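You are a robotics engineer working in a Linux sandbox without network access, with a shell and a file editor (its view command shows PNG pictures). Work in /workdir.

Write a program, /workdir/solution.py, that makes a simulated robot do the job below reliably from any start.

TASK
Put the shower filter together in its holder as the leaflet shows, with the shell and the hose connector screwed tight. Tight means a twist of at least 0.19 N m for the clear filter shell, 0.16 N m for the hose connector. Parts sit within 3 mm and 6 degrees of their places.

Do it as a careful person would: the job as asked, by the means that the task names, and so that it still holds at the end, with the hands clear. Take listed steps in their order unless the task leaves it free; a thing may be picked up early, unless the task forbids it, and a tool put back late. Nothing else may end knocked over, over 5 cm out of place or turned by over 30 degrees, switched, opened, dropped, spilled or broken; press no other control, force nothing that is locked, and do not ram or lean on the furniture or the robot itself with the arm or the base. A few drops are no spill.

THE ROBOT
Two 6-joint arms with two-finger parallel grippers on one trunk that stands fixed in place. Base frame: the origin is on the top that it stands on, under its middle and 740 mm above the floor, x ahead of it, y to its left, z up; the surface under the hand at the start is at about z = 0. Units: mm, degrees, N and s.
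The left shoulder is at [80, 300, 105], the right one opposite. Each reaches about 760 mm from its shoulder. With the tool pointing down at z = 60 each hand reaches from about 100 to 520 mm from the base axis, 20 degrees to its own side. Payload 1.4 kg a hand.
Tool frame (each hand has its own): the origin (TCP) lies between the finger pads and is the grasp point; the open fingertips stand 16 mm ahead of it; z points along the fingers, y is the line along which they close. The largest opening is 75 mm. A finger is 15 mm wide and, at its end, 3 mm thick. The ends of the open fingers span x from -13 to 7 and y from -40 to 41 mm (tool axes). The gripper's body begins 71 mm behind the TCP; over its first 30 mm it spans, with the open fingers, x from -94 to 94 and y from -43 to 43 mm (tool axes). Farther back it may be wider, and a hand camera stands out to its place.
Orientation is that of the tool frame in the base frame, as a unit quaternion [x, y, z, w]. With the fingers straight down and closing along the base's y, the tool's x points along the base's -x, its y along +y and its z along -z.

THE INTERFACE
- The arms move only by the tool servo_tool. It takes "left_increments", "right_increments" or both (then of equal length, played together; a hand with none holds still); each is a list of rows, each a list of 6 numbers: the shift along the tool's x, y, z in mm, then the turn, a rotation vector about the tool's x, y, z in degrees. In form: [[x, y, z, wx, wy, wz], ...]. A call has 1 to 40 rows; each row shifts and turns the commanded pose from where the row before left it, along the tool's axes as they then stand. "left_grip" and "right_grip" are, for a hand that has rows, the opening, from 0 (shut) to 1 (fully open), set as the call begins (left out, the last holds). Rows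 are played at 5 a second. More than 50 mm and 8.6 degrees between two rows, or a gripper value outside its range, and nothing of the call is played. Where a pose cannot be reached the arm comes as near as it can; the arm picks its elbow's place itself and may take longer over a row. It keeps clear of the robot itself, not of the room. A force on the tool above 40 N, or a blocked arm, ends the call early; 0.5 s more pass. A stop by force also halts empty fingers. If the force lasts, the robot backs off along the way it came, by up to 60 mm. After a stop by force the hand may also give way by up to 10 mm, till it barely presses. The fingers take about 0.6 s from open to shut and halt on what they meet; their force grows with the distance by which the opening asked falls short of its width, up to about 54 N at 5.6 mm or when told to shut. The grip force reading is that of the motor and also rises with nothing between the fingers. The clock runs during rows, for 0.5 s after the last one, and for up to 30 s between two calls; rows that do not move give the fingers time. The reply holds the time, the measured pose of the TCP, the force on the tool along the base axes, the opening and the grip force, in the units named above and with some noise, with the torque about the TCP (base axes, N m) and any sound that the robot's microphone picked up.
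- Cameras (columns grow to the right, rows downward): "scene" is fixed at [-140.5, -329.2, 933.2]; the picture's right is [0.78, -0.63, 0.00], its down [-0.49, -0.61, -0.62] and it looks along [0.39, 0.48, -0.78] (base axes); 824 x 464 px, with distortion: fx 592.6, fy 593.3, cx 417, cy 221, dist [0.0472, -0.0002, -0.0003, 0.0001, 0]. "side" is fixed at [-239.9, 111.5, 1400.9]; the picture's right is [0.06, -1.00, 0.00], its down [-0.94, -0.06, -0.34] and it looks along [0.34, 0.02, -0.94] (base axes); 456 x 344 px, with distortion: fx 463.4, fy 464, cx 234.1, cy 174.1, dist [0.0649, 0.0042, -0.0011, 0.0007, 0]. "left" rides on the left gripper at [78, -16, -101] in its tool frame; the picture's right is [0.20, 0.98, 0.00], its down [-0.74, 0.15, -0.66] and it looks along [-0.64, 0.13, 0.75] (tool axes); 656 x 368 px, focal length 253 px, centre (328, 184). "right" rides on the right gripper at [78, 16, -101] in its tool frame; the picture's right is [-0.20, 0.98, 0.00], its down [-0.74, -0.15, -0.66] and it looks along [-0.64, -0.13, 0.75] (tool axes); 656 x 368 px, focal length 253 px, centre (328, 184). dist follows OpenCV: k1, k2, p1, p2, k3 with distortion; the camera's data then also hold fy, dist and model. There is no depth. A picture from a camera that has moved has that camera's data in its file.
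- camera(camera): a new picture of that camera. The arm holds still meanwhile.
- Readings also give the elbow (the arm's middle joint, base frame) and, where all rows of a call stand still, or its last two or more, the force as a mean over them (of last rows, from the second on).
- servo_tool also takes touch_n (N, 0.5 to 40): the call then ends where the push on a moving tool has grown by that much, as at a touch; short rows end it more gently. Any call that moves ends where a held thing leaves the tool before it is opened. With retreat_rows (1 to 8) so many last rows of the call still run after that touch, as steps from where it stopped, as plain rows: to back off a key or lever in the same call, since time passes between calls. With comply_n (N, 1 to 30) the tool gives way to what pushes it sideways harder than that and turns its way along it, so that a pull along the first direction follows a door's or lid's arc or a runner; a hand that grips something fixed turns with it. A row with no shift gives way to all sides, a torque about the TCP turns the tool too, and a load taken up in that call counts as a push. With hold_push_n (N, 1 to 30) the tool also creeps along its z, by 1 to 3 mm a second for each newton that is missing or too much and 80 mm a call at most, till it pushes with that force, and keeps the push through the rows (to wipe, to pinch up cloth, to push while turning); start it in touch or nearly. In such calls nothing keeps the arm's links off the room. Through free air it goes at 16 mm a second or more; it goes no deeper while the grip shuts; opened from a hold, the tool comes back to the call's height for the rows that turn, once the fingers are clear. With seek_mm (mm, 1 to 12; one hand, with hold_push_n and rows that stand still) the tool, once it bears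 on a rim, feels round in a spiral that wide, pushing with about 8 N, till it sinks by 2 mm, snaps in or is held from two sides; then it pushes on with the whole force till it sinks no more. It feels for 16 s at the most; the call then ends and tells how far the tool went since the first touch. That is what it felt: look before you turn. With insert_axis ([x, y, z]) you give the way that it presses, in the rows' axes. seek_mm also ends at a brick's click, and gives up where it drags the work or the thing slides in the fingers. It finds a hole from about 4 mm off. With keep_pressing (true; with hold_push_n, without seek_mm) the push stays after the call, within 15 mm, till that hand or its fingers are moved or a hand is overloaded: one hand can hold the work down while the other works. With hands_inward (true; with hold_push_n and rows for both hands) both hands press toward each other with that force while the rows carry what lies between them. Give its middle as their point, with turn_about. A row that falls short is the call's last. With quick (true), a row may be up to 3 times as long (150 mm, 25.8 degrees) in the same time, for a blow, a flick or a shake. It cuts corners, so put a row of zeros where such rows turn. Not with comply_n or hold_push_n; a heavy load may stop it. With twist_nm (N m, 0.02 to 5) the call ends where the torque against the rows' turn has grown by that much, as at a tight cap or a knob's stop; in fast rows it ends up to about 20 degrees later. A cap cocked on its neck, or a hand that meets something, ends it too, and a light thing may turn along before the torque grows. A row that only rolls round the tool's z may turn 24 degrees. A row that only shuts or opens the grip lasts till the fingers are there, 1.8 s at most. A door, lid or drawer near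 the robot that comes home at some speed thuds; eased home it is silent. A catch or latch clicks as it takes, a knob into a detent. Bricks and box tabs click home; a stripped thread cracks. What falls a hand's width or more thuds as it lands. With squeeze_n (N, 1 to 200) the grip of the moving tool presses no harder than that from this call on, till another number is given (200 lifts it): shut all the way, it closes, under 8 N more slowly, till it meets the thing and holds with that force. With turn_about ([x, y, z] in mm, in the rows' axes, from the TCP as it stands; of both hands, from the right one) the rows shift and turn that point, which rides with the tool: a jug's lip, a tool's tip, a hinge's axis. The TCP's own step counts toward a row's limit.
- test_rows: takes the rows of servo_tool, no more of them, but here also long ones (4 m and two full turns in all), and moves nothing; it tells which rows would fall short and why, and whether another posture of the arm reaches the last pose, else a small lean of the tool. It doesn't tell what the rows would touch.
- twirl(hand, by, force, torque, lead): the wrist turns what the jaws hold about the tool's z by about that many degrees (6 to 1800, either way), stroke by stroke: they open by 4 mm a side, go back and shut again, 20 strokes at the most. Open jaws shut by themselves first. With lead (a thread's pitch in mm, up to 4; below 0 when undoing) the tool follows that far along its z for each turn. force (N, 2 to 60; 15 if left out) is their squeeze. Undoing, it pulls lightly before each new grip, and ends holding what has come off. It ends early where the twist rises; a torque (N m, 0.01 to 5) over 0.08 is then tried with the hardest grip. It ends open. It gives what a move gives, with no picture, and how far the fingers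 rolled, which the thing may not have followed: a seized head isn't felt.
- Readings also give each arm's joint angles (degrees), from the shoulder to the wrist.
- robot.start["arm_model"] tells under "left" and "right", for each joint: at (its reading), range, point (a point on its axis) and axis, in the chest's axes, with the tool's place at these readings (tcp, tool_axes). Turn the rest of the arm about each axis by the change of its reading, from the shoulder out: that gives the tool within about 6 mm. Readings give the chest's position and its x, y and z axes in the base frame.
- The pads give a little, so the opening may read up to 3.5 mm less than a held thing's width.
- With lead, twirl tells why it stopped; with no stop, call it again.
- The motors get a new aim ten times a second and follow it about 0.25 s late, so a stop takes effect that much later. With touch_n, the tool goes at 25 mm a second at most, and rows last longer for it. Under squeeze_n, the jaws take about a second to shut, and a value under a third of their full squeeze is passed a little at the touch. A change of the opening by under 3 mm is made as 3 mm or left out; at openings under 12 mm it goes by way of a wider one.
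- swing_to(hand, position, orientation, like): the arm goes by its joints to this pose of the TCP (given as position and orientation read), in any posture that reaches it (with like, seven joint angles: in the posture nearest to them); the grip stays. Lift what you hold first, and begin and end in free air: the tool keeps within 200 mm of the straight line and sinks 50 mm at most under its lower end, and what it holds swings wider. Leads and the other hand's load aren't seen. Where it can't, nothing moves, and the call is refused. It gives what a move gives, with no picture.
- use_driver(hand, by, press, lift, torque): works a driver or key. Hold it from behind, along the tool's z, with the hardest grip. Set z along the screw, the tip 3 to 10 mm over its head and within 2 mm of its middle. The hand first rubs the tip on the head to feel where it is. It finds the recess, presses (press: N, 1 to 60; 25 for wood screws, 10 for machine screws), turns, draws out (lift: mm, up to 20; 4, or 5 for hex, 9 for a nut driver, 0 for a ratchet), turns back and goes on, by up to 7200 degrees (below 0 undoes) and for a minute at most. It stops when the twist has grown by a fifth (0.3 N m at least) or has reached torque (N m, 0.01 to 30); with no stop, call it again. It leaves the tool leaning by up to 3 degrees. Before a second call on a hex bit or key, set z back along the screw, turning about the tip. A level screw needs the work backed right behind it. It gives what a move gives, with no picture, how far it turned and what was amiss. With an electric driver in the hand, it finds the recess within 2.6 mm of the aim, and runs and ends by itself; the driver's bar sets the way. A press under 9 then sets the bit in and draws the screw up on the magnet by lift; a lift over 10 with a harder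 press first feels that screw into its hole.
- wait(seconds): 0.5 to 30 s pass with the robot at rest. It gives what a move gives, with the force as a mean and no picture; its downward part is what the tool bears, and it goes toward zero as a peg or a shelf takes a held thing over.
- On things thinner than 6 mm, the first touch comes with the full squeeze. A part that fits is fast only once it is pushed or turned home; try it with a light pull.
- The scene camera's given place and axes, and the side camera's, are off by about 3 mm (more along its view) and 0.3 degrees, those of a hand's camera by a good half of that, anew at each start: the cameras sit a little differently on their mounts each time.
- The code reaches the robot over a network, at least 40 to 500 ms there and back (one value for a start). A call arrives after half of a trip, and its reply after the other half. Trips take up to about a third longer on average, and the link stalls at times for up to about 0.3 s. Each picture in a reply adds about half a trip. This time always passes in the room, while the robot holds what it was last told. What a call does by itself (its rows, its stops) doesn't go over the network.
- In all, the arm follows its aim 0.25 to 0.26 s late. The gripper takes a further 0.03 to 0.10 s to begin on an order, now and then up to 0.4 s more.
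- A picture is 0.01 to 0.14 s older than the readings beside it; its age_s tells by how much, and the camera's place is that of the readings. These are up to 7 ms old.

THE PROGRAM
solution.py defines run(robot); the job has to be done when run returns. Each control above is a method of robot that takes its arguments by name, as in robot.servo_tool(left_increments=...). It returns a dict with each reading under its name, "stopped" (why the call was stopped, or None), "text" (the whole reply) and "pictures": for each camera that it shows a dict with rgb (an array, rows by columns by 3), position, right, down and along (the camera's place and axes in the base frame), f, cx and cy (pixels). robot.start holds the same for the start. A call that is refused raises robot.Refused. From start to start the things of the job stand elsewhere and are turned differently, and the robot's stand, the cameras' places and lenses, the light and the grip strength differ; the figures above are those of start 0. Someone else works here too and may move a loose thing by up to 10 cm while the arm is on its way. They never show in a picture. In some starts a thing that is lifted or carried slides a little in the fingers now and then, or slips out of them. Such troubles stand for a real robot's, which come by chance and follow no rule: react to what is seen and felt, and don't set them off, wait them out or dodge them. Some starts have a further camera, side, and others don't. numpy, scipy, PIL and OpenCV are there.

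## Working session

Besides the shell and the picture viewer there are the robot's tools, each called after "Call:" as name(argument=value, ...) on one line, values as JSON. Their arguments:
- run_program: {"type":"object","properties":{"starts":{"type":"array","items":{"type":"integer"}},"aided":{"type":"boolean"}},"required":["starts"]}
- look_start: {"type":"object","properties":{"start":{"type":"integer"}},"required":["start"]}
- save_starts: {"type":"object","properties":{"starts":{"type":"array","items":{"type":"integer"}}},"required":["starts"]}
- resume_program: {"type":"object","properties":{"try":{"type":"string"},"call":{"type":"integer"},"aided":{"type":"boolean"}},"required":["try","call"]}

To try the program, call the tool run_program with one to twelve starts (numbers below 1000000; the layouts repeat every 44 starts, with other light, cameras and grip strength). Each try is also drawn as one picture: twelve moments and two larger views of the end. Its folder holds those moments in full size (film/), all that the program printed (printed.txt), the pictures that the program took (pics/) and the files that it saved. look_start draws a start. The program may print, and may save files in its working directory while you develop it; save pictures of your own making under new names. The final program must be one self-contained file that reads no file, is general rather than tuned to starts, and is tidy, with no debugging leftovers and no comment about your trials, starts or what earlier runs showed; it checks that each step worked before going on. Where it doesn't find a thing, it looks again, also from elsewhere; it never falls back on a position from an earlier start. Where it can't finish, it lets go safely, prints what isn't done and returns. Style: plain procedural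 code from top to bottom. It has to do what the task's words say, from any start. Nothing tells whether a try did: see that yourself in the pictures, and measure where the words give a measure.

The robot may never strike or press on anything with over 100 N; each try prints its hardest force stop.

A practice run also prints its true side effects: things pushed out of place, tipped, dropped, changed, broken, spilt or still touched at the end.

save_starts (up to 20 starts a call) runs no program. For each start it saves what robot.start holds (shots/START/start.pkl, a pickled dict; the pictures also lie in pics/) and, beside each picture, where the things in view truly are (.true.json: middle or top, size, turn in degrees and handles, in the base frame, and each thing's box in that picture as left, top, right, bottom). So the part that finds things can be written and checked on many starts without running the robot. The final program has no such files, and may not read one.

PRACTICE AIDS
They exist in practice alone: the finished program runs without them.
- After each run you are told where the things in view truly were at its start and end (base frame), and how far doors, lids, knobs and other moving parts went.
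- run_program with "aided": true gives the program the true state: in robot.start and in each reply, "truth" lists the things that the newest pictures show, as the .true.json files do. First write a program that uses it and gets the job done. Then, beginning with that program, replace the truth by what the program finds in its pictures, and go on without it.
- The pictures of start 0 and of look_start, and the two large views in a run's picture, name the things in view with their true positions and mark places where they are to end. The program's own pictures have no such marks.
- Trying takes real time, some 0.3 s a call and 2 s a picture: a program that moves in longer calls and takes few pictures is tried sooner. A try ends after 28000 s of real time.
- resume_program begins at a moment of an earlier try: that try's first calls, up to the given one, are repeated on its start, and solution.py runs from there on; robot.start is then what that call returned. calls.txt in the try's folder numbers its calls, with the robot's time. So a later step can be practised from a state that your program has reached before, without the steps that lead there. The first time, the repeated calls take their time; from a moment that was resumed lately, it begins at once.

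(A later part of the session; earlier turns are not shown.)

```bash
cd /workdir && cat lib/f_job.py; cat devp/hook.py devp/wrap.py
```

```text
# ---------------------------------------------------------------- planning a grip

TILTS = np.array([15, 20, 10, 25, 30, 0, 40, 45, 50, 55, 60, 70, 80, 90, -10, -20, -30, -40, -45, -50, -60, -75])
AROUND = np.arange(0, 360, 10)
STANDOFF = 50.0


def grip_on(name, tilt):
    """The tool's pose on a part, leaning by so many degrees from the part's axis."""
    depth = PAD_MIDDLE + 3 * abs(np.sin(np.radians(tilt))) * UP
    return frame(SHAPES[name].hold * UP, turn(1, -tilt) @ DOWNWARD) @ frame(-depth)


def open_for(name):
    return min(SHAPES[name].width + 18, FULL_OPENING)


def awkwardness(hand, poses, opening, close):
    """The cost of each run of tool poses (runs by poses): near joint stops, near things, or twisted."""
    q = joints_for(hand, poses)
    room = joint_room(hand, q).min(1)
    cost = np.full(len(poses), np.inf)
    fit = (room > 2.5) & (poses[..., 2, 2].max(1) < 0.3)
    if fit.any():
        gap = clearance(hand, q[fit], opening, close=close).min(1)
        cost[fit] = (1.5 * np.maximum(10 - room[fit], 0) + 0.5 * np.maximum(16 - gap, 0) ** 2 + np.where(gap < 4.5, np.inf, 0)
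                     + 0.4 * np.maximum(q[fit, -1, 1] - 35, 0) + 0.08 * np.abs(q[fit, -1, 4]) + 0.04 * np.abs(q[fit, -1, 5]))
    return cost


def on_holder(pose):
    return norm(pose[:2, 3] - job.things["holder"][:2, 3]) < 25 and pose[2, 3] > 35


def best_grasp(hand, name, rests, grip):
    """The cheapest tool pose with this grip on a part at any of these resting poses, and its cost."""
    poses = (rests[:, None] @ spin(AROUND) @ grip).reshape(-1, 4, 4)
    poses = poses[np.abs(poses[:, 2, 1]) < 0.3]
    runs = np.stack([poses @ frame([0, 0, -STANDOFF]), rise(20.0) @ poses, poses], 1)
    close = [name, "table"] + (["holder"] + job.seated if on_holder(rests[0]) else [])
    costs = awkwardness(hand, runs, open_for(name), close) + 150 * np.abs(poses[:, 2, 1])
    return poses[costs.argmin()], costs.min()


def best_seating(hand, name, grip):
    """The cheapest tool pose with this grip on a part at its seat, and its cost. A screwed part needs room to turn."""
    part = SHAPES[name]
    poses = job.things["holder"] @ rise(part.seat) @ spin(AROUND) @ grip
    runs = rise(np.linspace(part.gates[0][0] - part.seat + 18, 0, 3)) @ poses[:, None]
    if name in SCREWED:
        turned = [np.roll(rise(part.thread) @ poses, steps, 0) for steps in (2, 4, 6, 8)]
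        runs = np.concatenate([np.stack(turned, 1), runs], 1)
    costs = awkwardness(hand, runs, open_for(name), ["holder"] + job.seated)
    return poses[costs.argmin()], costs.min()


def seating_cost(hand, name, tilt):
    leaning = 0.4 * abs(tilt - 15) + (25 if tilt < 0 else 0) + 6 * max(abs(tilt) - 40, 0)
    return best_seating(hand, name, grip_on(name, tilt))[1] + leaning


def free_spots(name):
    """Free places on the table from which a hand can well take a standing part to its seat, with their costs."""
    places = np.array([(x, y, 0.0) for x in range(150, 451, 50) for y in range(-450, 451, 50)])
    room = np.min([distance_to(other, pose, places + 10 * UP) - (40 if other == "holder" else 0)
                   for other, pose in job.things.items() if other != name], 0)
    costs = np.full(len(places), np.inf)
    for hand in job.hands:
        seating, tilt = min((seating_cost(hand, name, tilt), tilt) for tilt in TILTS[:7])
        for i in np.flatnonzero((room > 70) & (np.abs(norm(places - foot(hand), axis=1) - 350) < 90)):
            costs[i] = min(costs[i], seating + best_grasp(hand, name, frame(places[i:i + 1]), grip_on(name, tilt))[1])
    costs += 0.5 * np.maximum(140 - room, 0) + 0.02 * norm(places - job.things["holder"][:3, 3], axis=1)
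    return [(places[i], costs[i]) for i in np.argsort(costs) if np.isfinite(costs[i])]


def best_parking(hand, name, grip, spots):
    """Where a part in this grip is best put down: standing, or else lying with its top toward the arm."""
    best, least = None, np.inf
    spots = [spot for spot in spots if 230 < norm(spot[0] - foot(hand)) < 500][:10]
    for angle, penalty in ((None, 0), (0, 100), (45, 110), (-45, 110), (90, 130), (-90, 130)):
        for place, cost in spots:
            if cost + penalty < least:
                rest = resting(name, angle is not None)[:1]
                rest = spin(np.degrees(np.arctan2(*(foot(hand) - place)[1::-1])) + (angle or 0)) @ rest
                pose, more = best_grasp(hand, name, frame(place) @ rest, grip)
                if cost + penalty + more < least:
                    best, least = pose, cost + penalty + more
    return best, least


def plan_grip(name, direct=True):
    """How best to take a part: straight to its seat, or first to a spot on the table from where that is easier."""
    rests = job.things[name][None]
    if name in ("core", "sleeve") and not upright(rests[0]):
        rests = np.stack([rests[0], rests[0] @ frame(SHAPES[name].height * UP, DOWNWARD)])
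    grasps = [(hand, tilt, *best_grasp(hand, name, rests, grip_on(name, tilt))) for hand in job.hands for tilt in TILTS]
    grasps = sorted((grasp for grasp in grasps if np.isfinite(grasp[3])), key=lambda grasp: grasp[3])
    plan = SimpleNamespace(cost=np.inf)
    for hand, tilt, pose, cost in grasps:
        if direct and cost < plan.cost and (cost := cost + seating_cost(hand, name, tilt)) < plan.cost:
            plan = SimpleNamespace(cost=cost, hand=hand, tilt=tilt, pose=pose, direct=True)
    if plan.cost > 60:
        spots = free_spots(name)
        for hand, tilt, pose, cost in grasps:
            cost += 25 + 0.1 * abs(tilt - 15)
            if cost < plan.cost and (cost := cost + best_parking(hand, name, grip_on(name, tilt), spots)[1]) < plan.cost:
                plan = SimpleNamespace(cost=cost, hand=hand, tilt=tilt, pose=pose, direct=False)
    return plan


# ---------------------------------------------------------------- taking a part and putting it down

def load_pose(hand):
    return true_tool(hand) @ job.arms[hand].load[1]


def see_load(view):
    """Measures how the part sits in the fingers."""
    arm = job.arms[view.camera]
    name, held = arm.load
    if arm.opening < SHAPES[name].width - 6:
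        raise Trouble("the %s has slipped out of the fingers" % name)
    tool = view.pose @ inv(arm.mount @ nudge(arm.errors[3]))
    pivot = tool @ frame(PAD_MIDDLE)
    for angles, reach, spread in (((-10, 0, 10), 14, [3, 1.5, 2, 0.7, 3, 0.01]), (range(-40, 41, 8), 30, [10, 2, 10, 1, 20, 0.01])):
        trials = [pivot @ frame(axes=turn(1, angle)) @ inv(pivot) @ tool @ held for angle in angles]
        fit = locate(view, name, tool @ held, spread, reach, trials)
        if fit.support > 0.17:
            break
    if fit.support < 0.1:
        raise Trouble("the %s cannot be made out in the fingers" % name)
    arm.load = name, inv(tool) @ fit.pose


def take(name, plan):
    """Picks a part up."""
    hand, part, arm = plan.hand, SHAPES[name], job.arms[plan.hand]
    job.things[name] = plan.pose @ inv(grip_on(name, plan.tilt))
    park(other_hand(hand))
    travel(hand, joints_for(hand, plan.pose @ frame([0, 0, -STANDOFF])), open_for(name), within=2.0)
    for back in (STANDOFF - 8, 0.0):
        before = job.things[name]
        if not on_holder(before) and not see_part(look(hand), name, 20 if back else 6) and back:
            raise Trouble("the %s is no longer where it was" % name)
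        if norm(middle_of(name, job.things[name]) - middle_of(name, before)) > 14:
            raise Trouble("the %s has moved" % name)
        pose = job.things[name] @ grip_on(name, plan.tilt)
        if back:
            glide(hand, pose @ frame([0, 0, -back]), within=2.0)
            glide(hand, pose, step=7.0)
    settle(hand, joints_for(hand, pose), 0.8)
    width = set_grip(hand, 0, part.squeeze, rows=7)
    if not part.width - 5 < width < part.width + 3:
        set_grip(hand, open_for(name))
        withdraw(hand)
        raise Trouble("the fingers missed the " + name)
    held = inv(true_tool(hand)) @ job.things.pop(name)
    held[1, 3] -= (held @ rise(part.hold))[1, 3]
    arm.load = name, held
    glide(hand, rise(20.0) @ true_tool(hand))
    see_load(look(hand))


def withdraw(hand):
    """Backs the open hand off what it stands round."""
    tool = true_tool(hand)
    ways = [tool @ frame([0, 0, -back]) for back in (40, 20)] + [rise(30.0) @ tool, rise(12.0) @ tool @ frame([0, 0, -12])]
    q = joints_for(hand, np.array(ways))
    merit = np.minimum(clearance(hand, q, job.arms[hand].opening), 8) + np.where(joint_room(hand, q) > 1, 0, -np.inf)
    if np.isfinite(merit.max()):
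        glide(hand, ways[merit.argmax()])


def let_go(hand):
    name, pose = job.arms[hand].load[0], load_pose(hand)
    job.arms[hand].load = None
    job.things.setdefault(name, pose)
    set_grip(hand, SHAPES[name].width + (8 if name == "strainer" else 16), rows=5)
    withdraw(hand)


def put_down(hand):
    """Puts the load on a free spot of the table."""
    name = job.arms[hand].load[0]
    pose, cost = best_parking(hand, name, inv(job.arms[hand].load[1]), free_spots(name))
    if not np.isfinite(cost):
        raise Trouble("there is no free spot for the " + name)
    rest = pose @ job.arms[hand].load[1]
    travel(hand, joints_for(hand, rise(20.0) @ pose))
    see_load(look(hand))
    pose = rest @ inv(job.arms[hand].load[1])
    glide(hand, rise(8.0) @ pose, step=5.0)
    dip(hand, rest[2, 3] - 7)
    job.things[name] = frame([*load_pose(hand)[:2, 3], rest[2, 3]], rest[:3, :3])
    let_go(hand)


# ---------------------------------------------------------------- seating a part

def heading_of(pose):
    return np.degrees(np.arctan2(-pose[0, 1], pose[1, 1]))


def tool_for(hand, place):
    """The tool's pose that holds the load upright with its foot at this place, turned as it is now."""
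    return frame(place, turn(2, heading_of(load_pose(hand)))) @ inv(job.arms[hand].load[1])


def see_seated(view, name, play=1.2):
    """The fit of a part that is to sit in the holder."""
    return locate(view, name, job.things["holder"] @ rise(SHAPES[name].seat), [play, play, play, play / 4, play / 4, 0.01], 6)


def line_up(hand, height, onto, offset):
    """Brings the load's foot just over the top of what it goes onto."""
    arm, shift = job.arms[hand], np.zeros(3)
    for attempt in range(5):
        view = look(hand)
        sight_holder(view)
        see_load(view)
        top = job.things["holder"][:3, 3] + height * UP
        if onto != "holder":
            fit = see_seated(view, onto)
            if fit.support > 0.2 and fit.points > 20:
                shift = (apply(fit.pose, SHAPES[onto].height * UP[None])[0] - top) * [1, 1, 0]
            elif fit.support < 0.08 and fit.points > 35 and not attempt:
                raise Trouble("the %s is not in its place" % onto)
        sweep = slopes_at(hand, arm.load[1][:3, 3])[:, 1]
        place = top + shift + offset + 4 * sweep / sweep[2]
        off = load_pose(hand)[:3, 3] - place
        leaning = load_pose(hand)[2, 2] < np.cos(np.radians(1.8))
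        print("   off", off.round(2), "tilt", np.degrees(load_pose(hand)[:2, 2]).round(1))
        if norm(off[:2]) < 0.5 and abs(off[2]) < 2.5 and not leaning:
            break
        if off[2] > 5 or leaning:
            glide(hand, tool_for(hand, place + 2 * UP), step=6.0)
        trim(hand, arm.load[1][:3, 3], place, 0.35)
        print("   trimmed", (load_pose(hand)[:3, 3] - place).round(2))


def dip(hand, height):
    """Lowers or lifts the load's foot by the shoulder alone, which keeps it on its line. Returns the height reached."""
    fall = (height - load_pose(hand)[2, 3]) / slopes_at(hand, job.arms[hand].load[1][:3, 3])[2, 1]
    stopped = follow(hand, true_joints(hand) + np.outer(np.linspace(0, fall, 7)[1:], np.eye(6)[1]), free=False)
    print("   dip", load_pose(hand)[:3, 3].round(1), height, job.reply.get(hand + "_mean force"))
    if stopped:
        raise Trouble(stopped)
    return load_pose(hand)[2, 3]


def lower(hand, height, step):
    """Lowers the load in steps along the holder's axis, till it is at that height or rests on something."""
    start, place = load_pose(hand)[:3, 3], job.things["holder"][:3, 3] + height * UP
    for goal in np.linspace(start, place, int(max(start[2] - height, 0) / step) + 2)[1:]:
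        glide(hand, tool_for(hand, goal), step=4.0, free=False)
        print("   low", (load_pose(hand)[:3, 3] - goal).round(1), round(goal[2], 1), job.reply.get(hand + "_mean force"))
        if load_pose(hand)[2, 3] - goal[2] > 9:
            break


def pass_gate(hand, height, onto):
    """Sets the load into or over what stands at that height; where it catches, tries again a little to the side."""
    name, part = job.arms[hand].load[0], SHAPES[job.arms[hand].load[0]]
    for offset in np.vstack([np.zeros((2, 3)), 1.3 * CIRCLE[[0, 12, 6, 18]]]):
        line_up(hand, height, onto, offset)
        reached = dip(hand, height - 8)
        if name in SCREWED and height == part.gates[-1][0]:
            if start_thread(hand):
                return
        elif height - part.seat < 8 or reached < height - 4 or dip(hand, height - 12) < height - 4:
            return
        dip(hand, height + 8)
    raise Trouble("the %s does not go onto the %s" % (name, onto))


def seat(hand):
    """Brings the load to its place in the holder and lets go of it."""
    arm = job.arms[hand]
    name, part = arm.load[0], SHAPES[arm.load[0]]
    pose, cost = best_seating(hand, name, inv(arm.load[1]))
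    if not np.isfinite(cost):
        raise Trouble("the hand cannot reach the holder with the " + name)
    travel(hand, joints_for(hand, rise(part.gates[0][0] - part.seat + 18) @ pose))
    for number, (height, onto) in enumerate(part.gates):
        if number:
            lower(hand, height + 6, 25.0)
        pass_gate(hand, height, onto)
    if name not in SCREWED:
        lower(hand, part.seat - 5, 12.0)
    job.things[name] = job.things["holder"] @ rise(part.seat + (part.thread if name in SCREWED else 0))
    job.seated.append(name)
    let_go(hand)


def review_stack(view):
    """Checks the open stack from its top down. A part that is not in its place counts as loose again."""
    sight_holder(view)
    while job.seated and job.seated[-1] not in SCREWED:
        name = job.seated[-1]
        fit = see_seated(view, name, 5.0)
        off = nudge_of(inv(job.things[name]) @ fit.pose)
        if fit.support > 0.14 and abs(off[2]) < 2.8 and norm(off[3:5]) < 5:
            return True
        job.seated.pop()
        job.things[name] = fit.pose
        if fit.support <= 0.14:
            del job.things[name]
    return True


def view_stack(hand):
    """A picture of what stands in the holder."""
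    q = viewpoint(hand, job.things["holder"][:3, 3] + 70 * UP, 190)
    if q is None:
        raise Trouble("there is no view of the holder")
    park(other_hand(hand))
    travel(hand, q, FULL_OPENING)
    return look(hand)


# ---------------------------------------------------------------- screwing

def swing(hand, axis, grip, first, last, sink=(0.0, 0.0), step=6.0, **options):
    """Turns the tool round an upright axis from one angle to another."""
    count = int(abs(last - first) / step) + 2
    path = joints_for(hand, axis @ rise(-np.linspace(*sink, count)) @ spin(np.linspace(first, last, count)) @ grip)[1:]
    if joint_room(hand, path).min() < -2:
        raise Trouble("the arm does not reach round the holder")
    return follow(hand, path, **options)


def start_thread(hand):
    """Turns the load onto its thread and tries it with a light pull. Returns whether it holds."""
    grip, pose = inv(job.arms[hand].load[1]), load_pose(hand)
    axis, angle = frame(pose[:3, 3]), heading_of(pose)
    swing(hand, axis, grip, angle, angle - 80, (4.0, 5.0), free=False)
    height = load_pose(hand)[2, 3]
    print("   started", load_pose(hand)[:3, 3].round(1), job.reply[hand + "_ft_torque"])
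    if dip(hand, height + 11) < height + 4:
        return True
    swing(hand, rise(11.0) @ axis, grip, angle - 80, angle)
    return False


def plan_strokes(name):
    """The hand, grip, starting angle and span that suit best for screwing a part."""
    plans = []
    for hand in job.hands:
        for tilt in TILTS[:7]:
            poses = job.things["holder"] @ rise(SHAPES[name].seat) @ spin(-AROUND) @ grip_on(name, tilt)
            runs = np.stack([rise(SHAPES[name].thread) @ poses, poses], 1)
            free = awkwardness(hand, runs, open_for(name), ["holder"] + job.seated) < 70
            steps = np.array([np.append(np.roll(free, -i), False).argmin() - 1 for i in range(len(free))])
            span = min(10 * steps.max(), 150)
            plans.append((span - 2 * abs(tilt - 10), hand, tilt, -AROUND[steps.argmax()] - (10 * steps.max() - span) / 2, span))
    _, hand, tilt, start, span = max(plans)
    if span < 30:
        raise Trouble("no hand has room to turn the " + name)
    return hand, grip_on(name, tilt), start, span


def tighten(hand, name, grip, start):
    """Turns a part on in small steps with the hardest grip. Returns whether it came tight."""
    for angle in start - np.arange(0, 27, 1.0):
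        swing(hand, job.things[name], grip, angle, angle - 1.0, free=False, rest=2)
        print("   tight", angle - start, job.reply[hand + "_ft_torque"], job.reply[hand + "_finger_force"], round(heading_of(inv(job.things[name]) @ true_tool(hand) @ inv(grip)) - start, 1) % 360 - 360)
        if job.reply[hand + "_ft_torque"][2] > SHAPES[name].tight:
            return True
    return False


def screw(name):
    """Screws a part down stroke by stroke, till it is tight."""
    part = SHAPES[name]
    hand, grip, start, span = plan_strokes(name)
    park(other_hand(hand))
    pose = job.things[name] @ spin(start) @ grip
    above = joints_for(hand, np.array([rise(lift) @ pose @ frame([0, 0, -back]) for lift, back in ((25, 20), (0, 40), (0, 20), (0, 0))]))
    travel(hand, above[(joint_room(hand, above) > 1).argmax()], open_for(name), within=2.0)
    sight_holder(look(hand))
    glide(hand, job.things[name] @ spin(start) @ grip)
    resists, done = False, False
    for _ in range(int(1.8 * 360 * part.thread / part.pitch / span) + 4):
        settle(hand, joints_for(hand, job.things[name] @ spin(start) @ grip), 1.5)
        if abs(set_grip(hand, 0, 200 if resists else part.running, rows=6) - part.width + 1) > 4:
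            break
        if resists:
            done = resists = tighten(hand, name, grip, start)
        else:
            resists = bool(swing(hand, job.things[name], grip, start, start - span, (0.0, 1.0), 5.0, free=False, twist_nm=0.15))
            resists |= job.reply[hand + "_ft_torque"][2] > 0.22
        turned = (start - heading_of(inv(job.things[name]) @ true_tool(hand) @ inv(grip)) + 90) % 360 - 90
        print("  stroke", round(turned), resists, job.arms[hand].opening, job.reply[hand + "_finger_force"], job.reply[hand + "_ft_torque"], job.things[name][2, 3], (inv(job.things[name]) @ true_tool(hand) @ inv(grip))[:3, 3])
        job.things[name] = job.things["holder"] @ rise(max(job.things[name][2, 3] - part.pitch * turned / 360, part.seat))
        set_grip(hand, open_for(name), rows=4)
        if done:
            break
        swing(hand, job.things[name], grip, start - turned, start, step=8.0)
    set_grip(hand, open_for(name), rows=2)
    withdraw(hand)
    view = view_stack(hand)
    sight_holder(view)
    fit = locate(view, name, job.things[name], [1.5, 1.5, 6, 1, 1, 0.01], 14)
    if done and fit.support > 0.1 and fit.pose[2, 3] < part.seat + 3:
        job.things[name] = job.things["holder"] @ rise(part.seat)
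        job.tight.append(name)
    elif fit.support < 0.1:
        job.seated.remove(name)
        del job.things[name]


# ---------------------------------------------------------------- the job

def fetch(name, direct=True):
    """Finds a part, takes it and either seats it or puts it where it is easier to take."""
    if name in job.things and not on_holder(job.things[name]):
        plan = plan_grip(name, direct)
        job.last_seen[name] = job.things[name][:3, 3]
        inspect(name, plan.hand if np.isfinite(plan.cost) else nearer_hand(job.things[name][:3, 3]))
    if name not in job.things:
        find(name)
    plan = plan_grip(name, direct)
    if not np.isfinite(plan.cost):
        raise Trouble("no hand can take the " + name)
    print(" plan", name, plan.hand, plan.tilt, plan.direct, round(plan.cost), "upright" if upright(job.things[name]) else "lying")
    take(name, plan)
    if not plan.direct:
        put_down(plan.hand)
        return
    seat(plan.hand)
    if name not in SCREWED:
        review_stack(view_stack(plan.hand))


def crowded_parts():
    """The parts that would be hard to take once the parts before them stand in the holder."""
    loose, crowded = job.things, []
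    for number, name in enumerate(PARTS):
        job.things = {other: pose for other, pose in loose.items() if other not in PARTS[:number]}
        job.seated = []
        now = plan_grip(name).cost
        job.seated = PARTS[:number]
        job.things.update({other: loose["holder"] @ rise(SHAPES[other].seat) for other in job.seated})
        if not plan_grip(name).cost < now + 45:
            crowded.append(name)
    job.things, job.seated = loose, []
    return crowded


def recover():
    """After a step that failed: frees the hands, and looks at what stands in the holder."""
    for hand, arm in job.arms.items():
        if arm.load:
            name = arm.load[0]
            job.last_seen[name] = load_pose(hand)[:3, 3]
            if arm.opening < SHAPES[name].width - 6:
                arm.load = None
                continue
            if on_holder(load_pose(hand)):
                glide(hand, tool_for(hand, job.things["holder"][:3, 3] + (SHAPES[name].gates[0][0] + 18) * UP), step=5.0)
            put_down(hand)
    if job.seated and job.seated[-1] not in SCREWED:
        review_stack(view_stack(job.hands[0]))


def attempt(step, *arguments):
    """Runs a step. Returns whether it went through."""
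    try:
        step(*arguments)
        return True
    except (Trouble, job.robot.Refused) as trouble:
        print("Trouble:", trouble)
        return False


def assemble():
    survey()
    for name in crowded_parts():
        if not attempt(fetch, name, False):
            attempt(recover)
    for _ in range(30):
        loose = [name for name in PARTS if name not in job.seated]
        slack = [name for name in SCREWED if name in job.seated and name not in job.tight]
        if not loose and not slack:
            break
        if not (attempt(screw, slack[0]) if slack else attempt(fetch, loose[0])):
            attempt(recover)


def prepare(robot):
    job.robot, job.things, job.last_seen, job.seated, job.tight = robot, {}, {}, [], []
    job.unknowns, job.shift, job.arms, job.hands = np.zeros(51), np.eye(4), {}, list(SIDE)
    for hand in SIDE:
        pose = read_pose(robot.start, hand)
        q = joints_for(hand, pose)
        job.arms[hand] = SimpleNamespace(q=q, aim=q, heading=np.zeros(6), drag=USUAL_DRAG.copy(), load=None,
                                         opening=robot.start[hand + "_grip_width"], errors=USUAL_ERRORS.copy(),
                                         mount=inv(pose) @ picture_pose(robot.start["pictures"][hand]), sightings=[])


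def run(robot):
    prepare(robot)
    attempt(assemble)
    for hand in SIDE:
        if job.arms[hand].load and not attempt(put_down, hand):
            attempt(let_go, hand)
        attempt(park, hand)
    undone = ["the %s is not in place" % name for name in PARTS if name not in job.seated]
    undone += ["the %s is not tight" % name for name in SCREWED if name in job.seated and name not in job.tight]
    print("Not done: " + "; ".join(undone) if undone else "The filter is together and screwed tight.")
import pickle, time, sys, os, traceback
np.set_printoptions(precision=2, suppress=True, linewidth=200)
LOG = open('log.txt', 'w')
_print = print
def print(*a):
    _print('%6.1f' % (job.reply['time'] if hasattr(job, 'reply') else 0), *a, file=LOG); LOG.flush()
    if a and isinstance(a[0], str) and not a[0].startswith(' '): _print(*a)
REC = []; FITS = []; NPIC = [0]
class Wrap:
    def __init__(s, r): s.r = r; s.start = r.start; s.Refused = r.Refused
    def __getattr__(s, k):
        def f(**kw):
            out = getattr(s.r, k)(**kw)
            REC.append((k, kw, {a: b for a, b in out.items() if a != 'pictures'}))
            if k == 'camera':
                NPIC[0] = len(REC)
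                for t in out.get('truth', []): TRUTH[t['name']] = t
            if out.get('stopped') or 'ound' in out.get('text', '') or 'hear' in out.get('text', ''): print('  REPLY', len(REC), out.get('stopped'), [l for l in out['text'].split('\n') if not l.startswith(('left_', 'right_', 'chest', 'time'))])
            return out
        return f
TRUTH = {}
def overlay(view, name, poses, others, size=330):
    uvs = [traced(view, name, p, others)[1] for p in poses]
    al = np.vstack(uvs + [pixels(view, apply(inv(view.pose) @ poses[-1], np.zeros((1, 3)))).clip(0, 300)][:0 if len(uvs[-1]) else 1])
    h, w = view.free.shape
    if not len(al): al = np.array([[0, 0], [w, h]])
    lo = np.maximum(al.min(0) - 12, 0).astype(int); hi = np.minimum(al.max(0) + 12, [w, h]).astype(int)
    sc = size / max(hi - lo)
    im = cv2.resize(np.ascontiguousarray(view.rgb[lo[1]:hi[1], lo[0]:hi[0], ::-1]), None, fx=sc, fy=sc, interpolation=cv2.INTER_CUBIC)
    for k, uv in enumerate(uvs):
        for p in (uv - lo + .5) * sc - .5: cv2.circle(im, (int(round(p[0])), int(round(p[1]))), 1, (0, 0, 255) if k == len(uvs) - 1 else (0, 255, 0), -1)
    return im
_locate = locate
def locate(view, name, expected, spread, reach, trials=None, others=None):
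    fit = _locate(view, name, expected, spread, reach, trials, others)
    oth = dict(in_view() if others is None else others)
    FITS.append(dict(pic=NPIC[0], name=name, camera=view.camera, vpose=view.pose, free=np.packbits(view.free), expected=expected, spread=spread, reach=reach, trials=trials, others=oth, pose=fit.pose, support=fit.support, caller=sys._getframe(1).f_code.co_name))
    print('  fit', len(FITS) - 1, 'pic', NPIC[0], view.camera, FITS[-1]['caller'], name, 'sup %.2f' % fit.support, fit.points, nudge_of(inv(expected) @ fit.pose).round(1), 'at', fit.pose[:3, 3].round(1))
    return fit
def dump():
    pickle.dump(dict(rec=REC, fits=FITS), open('log.pkl', 'wb'))
NAMES = {'filter strainer': 'strainer', 'carbon core': 'core', 'pleated sleeve': 'sleeve', 'clear filter shell': 'shell', 'hose connector': 'connector'}
def truepose(t):
    if t['name'] == 'leaflet': return frame([*t['centre'][:2], 0], turn(2, t['yaw'] + 90))
    if t['tilt'] < 5: return frame([*t['centre'][:2], 0])
    R = turn(2, t['yaw'] + 180) @ turn(1, 90)
    return frame(np.array(t['centre']) - R[:, 2] * SHAPES[NAMES[t['name']]].height / 2, R)
_run = run
_detect = detect
def detect(name, views):
    p, sc = _detect(name, views)
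    print('  detect', name, 'pic', NPIC[0], [v.camera for v in views], '%.2f' % sc, None if p is None else (middle_of(name, p).round(), p[:3, 2].round(1)), [(t['centre'], t['tilt']) for n, t in TRUTH.items() if NAMES.get(n, n) == name])
    return p, sc
def _traced(f):
    def g(*a, **k):
        print('  >>', f.__name__, [x for x in a if isinstance(x, (str, bool))], 'call', len(REC))
        return f(*a, **k)
    return g
for _n in 'take put_down seat screw recover find inspect review_stack learn_arm let_go'.split(): globals()[_n] = _traced(globals()[_n])
def run(robot):
    w = Wrap(robot)
    try: _run(w)
    except Exception: print(traceback.format_exc()[-1200:])
    print('  errors', {h: a.errors[0].round(1) for h, a in job.arms.items()}, job.things.get('holder', np.eye(4))[:3, 3], job.shift[:3, 3])
    pickle.dump(dict(rec=REC, fits=FITS, start={k: v for k, v in robot.start.items() if k != 'pictures'}), open('log.pkl', 'wb'))
```

```bash
cd /workdir && cat env.py ov.py tr.py; ls runs/014_start3 | head -20; ls runs
```

```text
from dev import *
import glob,sys
for f in sorted(glob.glob('/workdir/lib/[a-z]_*.py')): exec(compile(open(f).read(),f,'exec'))
_h=open('/workdir/devp/hook.py').read()
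exec(_h[_h.index('def overlay'):_h.index('_locate = locate')]); exec(_h[_h.index('NAMES = '):])
def rundir(r): return glob.glob(f'/workdir/runs/{r}*')[0] if not os.path.isdir(str(r)) else r
def loadrun(r):
    d=rundir(r); L=pickle.load(open(d+'/log.pkl','rb')); L['dir']=d
    fs=sorted((f[:-4] for f in glob.glob(d+'/pics/*.png') if not os.path.basename(f).startswith('000')),key=lambda f:int(os.path.basename(f).split('_')[0]))
    calls=[i+1 for i,r in enumerate(L['rec']) if r[0]=='camera']
    L['files']=dict(zip(calls[::-1],fs[::-1])); return L
def fitview(L,F):
    p=loadpic(L['files'][F['pic']])
    v=make_view(p,'x'); v.camera=F['camera']; v.pose=F['vpose']; v.free=np.unpackbits(F['free'])[:v.free.size].reshape(v.free.shape)
    return v
from env import *
L=loadrun(sys.argv[1]); ims=[];lab=[]
for k in map(int,sys.argv[2:]):
    F=L['fits'][k]; v=fitview(L,F)
    ims.append(overlay(v,F['name'],[F['pose']],F['others'],380)); lab.append(f"{k} {F['name']} {F['support']:.2f}")
mont(ims,'v/a.png',4,labels=lab)
from env import *
L=loadrun(sys.argv[1]); hand=sys.argv[2]; a,b=int(sys.argv[3]),int(sys.argv[4])
s=int(L['dir'].split('start')[-1])
P=None
S=start(s) if s<44 else L['start']
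P=read_pose(S,hand); qp=joints_for(hand,P); ap=qp
for i,(k,kw,o) in enumerate(L['rec']):
    if k!='servo_tool': continue
    for r in kw.get(hand+'_increments',[]): P=P@nudge(np.array(r))
    if o['stopped']: P=read_pose(o,hand)
    q=read_joints(o,hand); aim=joints_for(hand,P)
    if a<=i+1<=b: print(i+1,len(kw.get(hand+'_increments',[])),'daim',(aim-ap).round(2),'dq',(q-qp).round(2),'lead',(aim-q).round(2))
    qp=q; ap=aim
calls.txt
film
film.png
log.pkl
log.txt
pics
printed.txt
solution.py
004_start0
005_start0
005_start13
005_start2
005_start8
006_start8
007_start8
008_start8
009_start13
010_start13
010_start8
011_start13
011_start2
012_start44
012_start45
012_start46
012_start47
013_start13
014_start13
014_start3
```

```bash
cd /workdir && cut -c1-220 runs/014_start3/log.txt | head -150
```

```text
   9.0   detect leaflet pic 4 ['scene', 'side', 'scene', 'side'] 0.99 (array([625., -70.,   0.]), array([0., 0., 1.])) []
   9.0   detect holder pic 4 ['scene', 'side', 'scene', 'side'] 1.30 (array([301., -57.,  30.]), array([0., 0., 1.])) []
   9.0   detect strainer pic 4 ['scene', 'side', 'scene', 'side'] 0.99 (array([ 114., -184.,   14.]), array([0., 0., 1.])) [([115.0, -189.0, 14.0], 0)]
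   9.0   detect sleeve pic 4 ['scene', 'side', 'scene', 'side'] 2.11 (array([ 354., -184.,   38.]), array([0., 0., 1.])) [([354.0, -188.0, 38.0], 0)]
   9.0   detect core pic 4 ['scene', 'side', 'scene', 'side'] 1.33 (array([354., 191.,  38.]), array([0., 0., 1.])) [([358.0, 189.0, 38.0], 0)]
   9.0   detect shell pic 4 ['scene', 'side', 'scene', 'side'] 2.45 (array([384.,  56.,  30.]), array([0., 1., 0.])) [([385.0, 51.0, 29.0], 90)]
   9.0   detect connector pic 4 ['scene', 'side', 'scene', 'side'] 0.91 (array([276.,  59.,  18.]), array([0., 0., 1.])) [([278.0, 54.0, 18.0], 0)]
   9.0   >> learn_arm ['right'] call 4
  21.3   fit 0 pic 6 right sight_holder holder sup 0.44 290 [ 4.9 12.4  3.7  2.4 -1.5  0.5] at [305.6 -44.2   3.7]
  26.1   fit 1 pic 8 right sight_holder holder sup 0.39 286 [-2.  -0.4 -0.8  0.1  0.2  0.1] at [295.8 -59.7  -0.8]
  31.4   fit 2 pic 10 right sight_holder holder sup 0.36 268 [-1.1 -0.1  0.5 -0.2  0.3 -0.1] at [295.7 -59.6   0.5]
  36.0   fit 3 pic 12 right sight_holder holder sup 0.37 297 [-3.3  1.1 -0.7  0.   0.6 -0.1] at [293.9 -58.3  -0.7]
  36.0   >> learn_arm ['left'] call 12
  50.6   fit 4 pic 15 left sight_holder holder sup 0.51 249 [ 1.6  1.2  1.3 -0.6  1.2 -1.8] at [298.2 -58.1   1.3]
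  55.5   fit 5 pic 17 left sight_holder holder sup 0.37 275 [ 1.4 -3.8  2.1 -0.3  0.2 -0.1] at [300.9 -63.4   2.1]
  61.3   fit 6 pic 19 left sight_holder holder sup 0.43 260 [-2.  -1.3 -0.1 -0.1  0.3 -0.3] at [297.1 -61.3  -0.1]
  66.6   fit 7 pic 21 left sight_holder holder sup 0.40 298 [-1.4 -1.5 -0.  -0.3  0.2 -0.2] at [298.6 -61.6  -0. ]
  66.6   >> inspect ['strainer', 'left'] call 21
  73.0   detect strainer pic 23 ['left'] 0.64 (array([ 111., -189.,   14.]), array([0., 0., 1.])) [([115.0, -189.0, 14.0], 0)]
  73.0   fit 8 pic 23 left fit_on_table strainer sup 0.49 119 [-1.3 -0.9  1.8 -0.  -0.1  0. ] at [ 109.4 -189.6    1.8]
  73.0   fit 9 pic 23 left fit_on_table strainer sup 0.20 51 [-0.7  0.2 -1.9  6.6  0.  -0. ] at [  99.1 -192.6   22.1]
  73.0   fit 10 pic 23 left fit_on_table strainer sup 0.14 76 [-0.2  0.8 -0.6  0.1  0.  -0. ] at [ 114.1 -182.9   20.9]
  73.0  plan strainer left 20 True 50 upright
  73.0   >> take ['strainer'] call 23
  82.5   fit 11 pic 26 left fit_on_table strainer sup 0.48 116 [ 0.4  0.  -1.6  0.  -0.  -0. ] at [ 108.5 -187.7    0.2]
  82.5   fit 12 pic 26 left fit_on_table strainer sup 0.48 116 [-1.3 -1.7 -1.6  0.  -0.   0. ] at [ 108.6 -187.7    0.2]
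 104.2 Trouble: the fingers missed the strainer
 104.2   >> recover [] call 39
 104.2   >> inspect ['strainer', 'left'] call 39
 109.2   fit 13 pic 41 left fit_on_table sleeve sup 0.64 37 [-1.3  0.  -0.  -0.   0.   0. ] at [ 352.2 -189.8   -0. ]
 109.2   fit 14 pic 41 left fit_on_table sleeve sup 0.64 37 [-0.6 -2.4  0.2 -0.   0.  -0. ] at [ 351.8 -189.7    0.2]
 109.2   detect strainer pic 41 ['left'] 0.62 (array([ 111., -189.,   14.]), array([0., 0., 1.])) [([115.0, -189.0, 14.0], 0)]
 109.2   fit 15 pic 41 left fit_on_table strainer sup 0.47 117 [-0.6  1.4  1.4 -0.2 -0.  -0. ] at [ 110.2 -189.4    1.4]
 109.2   fit 16 pic 41 left fit_on_table strainer sup 0.17 57 [0.9 1.4 0.3 4.2 0.  0. ] at [ 100.1 -182.3   19.6]
 109.2   fit 17 pic 41 left fit_on_table strainer sup 0.13 73 [ 1.   5.8 -2.3  0.8  0.   0. ] at [ 117.7 -186.2   20.9]
 109.2  plan strainer left 20 True 50 upright
 109.2   >> take ['strainer'] call 41
 125.8   fit 18 pic 49 left fit_on_table strainer sup 0.44 115 [-2.1 -0.5  1.6  0.1 -0.1  0. ] at [ 108.6 -189.     3. ]
 125.8   fit 19 pic 49 left fit_on_table strainer sup 0.45 115 [-0.  -1.6  1.8  0.1 -0.2  0. ] at [ 108.7 -188.8    3.2]
 144.3   fit 20 pic 58 left fit_on_table strainer sup 0.35 98 [ 0.5  0.  -1.1  0.  -0.  -0. ] at [ 109.9 -189.4    2.1]
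 144.3   fit 21 pic 58 left fit_on_table strainer sup 0.34 98 [ 0.2  1.4 -1.2  0.  -0.  -0. ] at [ 110.  -189.5    1.9]
 161.6 Trouble: the fingers missed the strainer
 161.6   >> recover [] call 67
 161.6   >> inspect ['strainer', 'left'] call 67
 166.5   fit 22 pic 69 left fit_on_table sleeve sup 0.65 31 [-3.9  0.5 -0.5  0.  -0.   0. ] at [ 354.2 -189.8   -0.3]
 166.5   fit 23 pic 69 left fit_on_table sleeve sup 0.66 31 [ 0.9  0.4  0.3  0.  -0.  -0. ] at [ 352.7 -189.4    0.4]
 166.5   detect strainer pic 69 ['left'] 0.63 (array([ 112., -189.,   14.]), array([0., 0., 1.])) [([115.0, -189.0, 14.0], 0)]
 166.5   fit 24 pic 69 left fit_on_table strainer sup 0.48 117 [-1.   0.1  0.9 -0.2 -0.1 -0. ] at [ 111.  -189.3    0.9]
 166.5   fit 25 pic 69 left fit_on_table strainer sup 0.19 57 [1.8 1.6 0.9 5.3 0.  0. ] at [ 101.2 -182.2   18.5]
 166.5   fit 26 pic 69 left fit_on_table strainer sup 0.14 73 [-1.1  2.6 -3.4 -0.8  0.   0. ] at [ 117.8 -183.2   23.2]
 166.5  plan strainer left 20 True 49 upright
 166.5   >> take ['strainer'] call 69
 183.7   fit 27 pic 77 left fit_on_table strainer sup 0.44 112 [-2.  -0.3  1.7  0.  -0.1 -0. ] at [ 109.7 -189.2    2.6]
 183.7   fit 28 pic 77 left fit_on_table strainer sup 0.42 112 [ 0.1 -1.3  1.8  0.  -0.2 -0. ] at [ 109.8 -188.9    2.6]
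 201.2   fit 29 pic 86 left fit_on_table strainer sup 0.34 99 [ 0.1 -0.4 -0.2  0.  -0.1 -0. ] at [ 107.8 -189.1    2.4]
 201.2   fit 30 pic 86 left fit_on_table strainer sup 0.34 99 [ 0.5 -1.8 -0.2  0.  -0.1 -0. ] at [ 107.9 -189.     2.4]
 219.0 Trouble: the fingers missed the strainer
 219.0   >> recover [] call 95
 219.0   >> inspect ['strainer', 'left'] call 95
 223.9   fit 31 pic 97 left fit_on_table sleeve sup 0.53 48 [-2.7  0.7  1.2  0.  -0.   0. ] at [ 350.1 -188.5    1.7]
 223.9   fit 32 pic 97 left fit_on_table sleeve sup 0.53 48 [-2.7  0.7  1.2  0.  -0.   0. ] at [ 350.1 -188.5    1.7]
 223.9   detect strainer pic 97 ['left'] 0.62 (array([ 111., -191.,   14.]), array([0., 0., 1.])) [([115.0, -189.0, 14.0], 0)]
 223.9   fit 33 pic 97 left fit_on_table strainer sup 0.48 118 [-0.4  1.2  1.1 -0.1 -0.1  0. ] at [ 110.9 -189.4    1.1]
 223.9   fit 34 pic 97 left fit_on_table strainer sup 0.21 54 [ 1.5  1.6  1.7  3.5 -0.   0. ] at [ 103.  -180.7   18.2]
 223.9   fit 35 pic 97 left fit_on_table strainer sup 0.14 75 [-0.1  2.6 -4.1 -0.8 -0.  -0. ] at [ 118.3 -186.4   22.8]
 223.9  plan strainer left 20 True 49 upright
 223.9   >> take ['strainer'] call 97
 242.9   fit 36 pic 105 left fit_on_table strainer sup 0.42 99 [-0.3 -0.2 -1.2 -0.  -0.  -0. ] at [ 109.5 -188.9   -0.1]
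 242.9   fit 37 pic 105 left fit_on_table strainer sup 0.43 99 [ 0.3 -1.5 -1.4 -0.  -0.  -0. ] at [ 109.4 -189.1   -0.2]
 276.1 Trouble: the fingers missed the strainer
 276.1   >> recover [] call 123
 276.1   >> inspect ['strainer', 'left'] call 123
 281.0   fit 38 pic 125 left fit_on_table sleeve sup 0.67 33 [-4.5  0.4 -0.6 -0.  -0.  -0. ] at [ 351.5 -188.7    1.1]
 281.0   fit 39 pic 125 left fit_on_table sleeve sup 0.68 33 [ 0.2  0.2  0.2 -0.  -0.  -0. ] at [ 350.3 -188.3    1.8]
 281.0   detect strainer pic 125 ['left'] 0.64 (array([ 112., -189.,   14.]), array([0., 0., 1.])) [([115.0, -189.0, 14.0], 0)]
 281.0   fit 40 pic 125 left fit_on_table strainer sup 0.49 117 [-1.   0.   1.2 -0.1 -0.1  0. ] at [ 111.2 -189.     1.2]
 281.0   fit 41 pic 125 left fit_on_table strainer sup 0.17 59 [ 0.4 -0.5  0.5  2.6  0.1 -0. ] at [ 102.4 -183.9   19.8]
 281.0   fit 42 pic 125 left fit_on_table strainer sup 0.13 73 [-0.7  3.7 -2.5 -3.7  0.  -0. ] at [ 118.  -182.6   22.4]
 281.0  plan strainer left 20 True 49 upright
 281.0   >> take ['strainer'] call 125
 300.2   fit 43 pic 133 left fit_on_table strainer sup 0.43 96 [ 0.8 -0.7 -0.9 -0.  -0.1 -0. ] at [ 108.8 -189.4    0.3]
 300.2   fit 44 pic 133 left fit_on_table strainer sup 0.43 96 [ 1.4 -2.  -1.1 -0.  -0.1  0. ] at [ 108.8 -189.7    0.1]
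 333.8 Trouble: the fingers missed the strainer
 333.8   >> recover [] call 151
 333.8   >> inspect ['strainer', 'left'] call 151
 338.6   fit 45 pic 153 left fit_on_table sleeve sup 0.53 48 [-5.9  0.4  0.2 -0.  -0.  -0. ] at [ 350.5 -188.5    2.1]
 338.6   fit 46 pic 153 left fit_on_table sleeve sup 0.55 48 [-1.   0.1  0.9 -0.   0.   0. ] at [ 349.3 -188.2    2.8]
 338.6   detect strainer pic 153 ['left'] 0.63 (array([ 112., -190.,   14.]), array([0., 0., 1.])) [([115.0, -189.0, 14.0], 0)]
 338.6   fit 47 pic 153 left fit_on_table strainer sup 0.48 118 [-0.4  1.2  1.3 -0.2 -0.1 -0. ] at [ 111.1 -189.1    1.3]
 338.6   fit 48 pic 153 left fit_on_table strainer sup 0.21 55 [1.2 1.9 1.1 3.1 0.  0. ] at [ 102.7 -180.    18.9]
 338.6   fit 49 pic 153 left fit_on_table strainer sup 0.13 75 [ 0.3  2.5 -4.1 -1.1 -0.1 -0. ] at [ 118.8 -186.    22.5]
 338.6  plan strainer left 20 True 49 upright
 338.6   >> take ['strainer'] call 153
 357.1   fit 50 pic 161 left fit_on_table strainer sup 0.43 96 [ 1.4 -0.9 -1.1  0.1 -0.1  0. ] at [ 108.3 -189.9    0.1]
 357.1   fit 51 pic 161 left fit_on_table strainer sup 0.43 96 [ 1.7 -2.3 -1.1  0.1 -0.1 -0. ] at [ 108.3 -189.9    0.1]
 394.0 Trouble: the fingers missed the strainer
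 394.0   >> recover [] call 179
 394.0   >> inspect ['strainer', 'left'] call 179
 399.5   fit 52 pic 181 left fit_on_table sleeve sup 0.60 43 [-1.8  0.6  0.2  0.  -0.  -0. ] at [ 347.4 -187.4    3. ]
 399.5   fit 53 pic 181 left fit_on_table sleeve sup 0.60 43 [-1.8  0.6  0.2  0.  -0.  -0. ] at [ 347.4 -187.4    3. ]
 399.5   detect strainer pic 181 ['left'] 0.62 (array([ 111., -189.,   14.]), array([0., 0., 1.])) [([115.0, -189.0, 14.0], 0)]
 399.5   fit 54 pic 181 left fit_on_table strainer sup 0.47 116 [ 0.1  0.8  0.7 -0.1 -0.2 -0. ] at [ 111.  -188.7    0.7]
 399.5   fit 55 pic 181 left fit_on_table strainer sup 0.21 55 [ 2.1  2.8  1.7  4.3 -0.  -0. ] at [ 102.3 -178.4   17.7]
 399.5   fit 56 pic 181 left fit_on_table strainer sup 0.15 77 [-0.   5.6 -4.   2.3 -0.   0. ] at [ 117.9 -188.    22.7]
 399.5  plan strainer left 20 True 49 upright
 399.5   >> take ['strainer'] call 181
 418.5   fit 57 pic 189 left fit_on_table strainer sup 0.38 96 [ 1.2  0.4 -1.1 -0.1 -0.1 -0. ] at [ 109.6 -189.9   -0.4]
 418.5   fit 58 pic 189 left fit_on_table strainer sup 0.39 96 [ 1.4 -1.  -1.2 -0.1 -0.2  0. ] at [ 109.6 -189.7   -0.5]
 455.7 Trouble: the fingers missed the strainer
 455.7   >> recover [] call 207
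 455.7   >> inspect ['strainer', 'left'] call 207
 461.2   fit 59 pic 209 left fit_on_table sleeve sup 0.55 39 [-3.5 -0.2  0.5  0.  -0.  -0. ] at [ 350.6 -188.7    3.5]
 461.2   fit 60 pic 209 left fit_on_table sleeve sup 0.58 39 [ 1.8 -0.8  1.2  0.  -0.  -0. ] at [ 349.2 -188.3    4.2]
 461.2   detect strainer pic 209 ['left'] 0.63 (array([ 112., -191.,   14.]), array([0., 0., 1.])) [([115.0, -189.0, 14.0], 0)]
 461.2   fit 61 pic 209 left fit_on_table strainer sup 0.42 116 [-0.9  1.6  2.6 -0.2 -0.1 -0. ] at [ 110.8 -189.3    2.6]
 461.2   fit 62 pic 209 left fit_on_table strainer sup 0.19 54 [ 0.2  0.1  0.7  1.4  0.  -0. ] at [ 103.4 -182.5   19.8]
 461.2   fit 63 pic 209 left fit_on_table strainer sup 0.15 77 [-0.6  2.9 -4.3  2.   0.  -0. ] at [ 118.4 -187.9   23.3]
 461.2  plan strainer left 20 True 49 upright
 461.2   >> take ['strainer'] call 209
 477.2   fit 64 pic 217 left fit_on_table strainer sup 0.43 104 [ 1.6 -0.1 -1.7  0.  -0.1 -0. ] at [ 109.  -188.6    0.9]
 477.2   fit 65 pic 217 left fit_on_table strainer sup 0.44 104 [ 0.  -1.9 -1.8  0.  -0.1 -0. ] at [ 109.  -188.7    0.8]
 513.1 Trouble: the fingers missed the strainer
 513.1   >> recover [] call 235
 513.1   >> inspect ['strainer', 'left'] call 235
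 515.3   fit 66 pic 237 left fit_on_table sleeve sup 0.40 130 [ 1.2 -0.3 -2.9 -0.2 -0.  -0. ] at [ 350.4 -188.7    1.4]
 515.3   fit 67 pic 237 left fit_on_table sleeve sup 0.40 130 [ 1.2 -0.3 -2.9 -0.2 -0.  -0. ] at [ 350.4 -188.7    1.4]
 515.3   detect strainer pic 237 ['left'] 0.58 (array([ 111., -189.,   14.]), array([0., 0., 1.])) [([115.0, -189.0, 14.0], 0)]
 515.3   fit 68 pic 237 left fit_on_table strainer sup 0.44 116 [-0.5 -0.4 -0.8 -0.1 -0.   0. ] at [ 110.9 -189.6   -0.8]
 515.3   fit 69 pic 237 left fit_on_table strainer sup 0.20 67 [-0.7  3.6  2.7 -2.8 -0.  -0. ] at [ 118.3 -179.    19.6]
 515.3   fit 70 pic 237 left fit_on_table strainer sup 0.13 71 [-0.7 -6.9 -2.8  6.2  0.  -0. ] at [ 102.3 -183.2   22.6]
 515.3  plan strainer left 20 True 49 upright
 515.3   >> take ['strainer'] call 237
 524.7 Trouble: the strainer is no longer where it was
 524.7   >> recover [] call 245
 524.7   >> inspect ['strainer', 'left'] call 245
 527.0   fit 71 pic 247 left fit_on_table sleeve sup 0.37 71 [ 2.6 -1.3 -0.3 -0.2  0.1  0. ] at [ 349.7 -188.9    1.1]
 527.0   fit 72 pic 247 left fit_on_table sleeve sup 0.37 74 [ 0.8 -0.7 -1.  -0.1 -0.  -0. ] at [ 351.1 -189.4    0.4]
 527.0   detect strainer pic 247 ['left'] 0.61 (array([ 112., -190.,   14.]), array([0., 0., 1.])) [([115.0, -189.0, 14.0], 0)]
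 527.0   fit 73 pic 247 left fit_on_table strainer sup 0.39 118 [-0.4  0.  -1.  -0.1  0.  -0. ] at [ 111.4 -189.5   -1. ]
 527.0   fit 74 pic 247 left fit_on_table strainer sup 0.29 53 [ 1.3 -0.   1.2 -2.8  0.  -0. ] at [ 113.6 -171.8   18.7]
 527.0   fit 75 pic 247 left fit_on_table strainer sup 0.11 118 [-0.   0.5 -2.5 -1.3 -0.  -0. ] at [ 115.5 -190.6   21.8]
 527.0  plan strainer left 20 True 48 upright
 527.0   >> take ['strainer'] call 247
 538.8   fit 76 pic 255 left fit_on_table strainer sup 0.48 56 [-1.7 -2.2 -0.4  0.  -0.  -0. ] at [ 111.2 -187.9   -1.4]
 538.8   fit 77 pic 255 left fit_on_table strainer sup 0.48 56 [-1.4 -0.8 -0.4  0.  -0.  -0. ] at [ 111.2 -187.9   -1.4]
 564.4 Trouble: the fingers missed the strainer
 564.4   >> recover [] call 272
 564.4   >> inspect ['strainer', 'right'] call 272
 578.7   detect strainer pic 275 ['right'] 0.63 (array([ 110., -187.,   14.]), array([0., 0., 1.])) [([115.0, -189.0, 14.0], 0)]
 578.7   fit 78 pic 275 right fit_on_table strainer sup 0.52 122 [-1.2 -1.5  2.2  0.1 -0.1  0. ] at [ 108.7 -188.     2.2]
```

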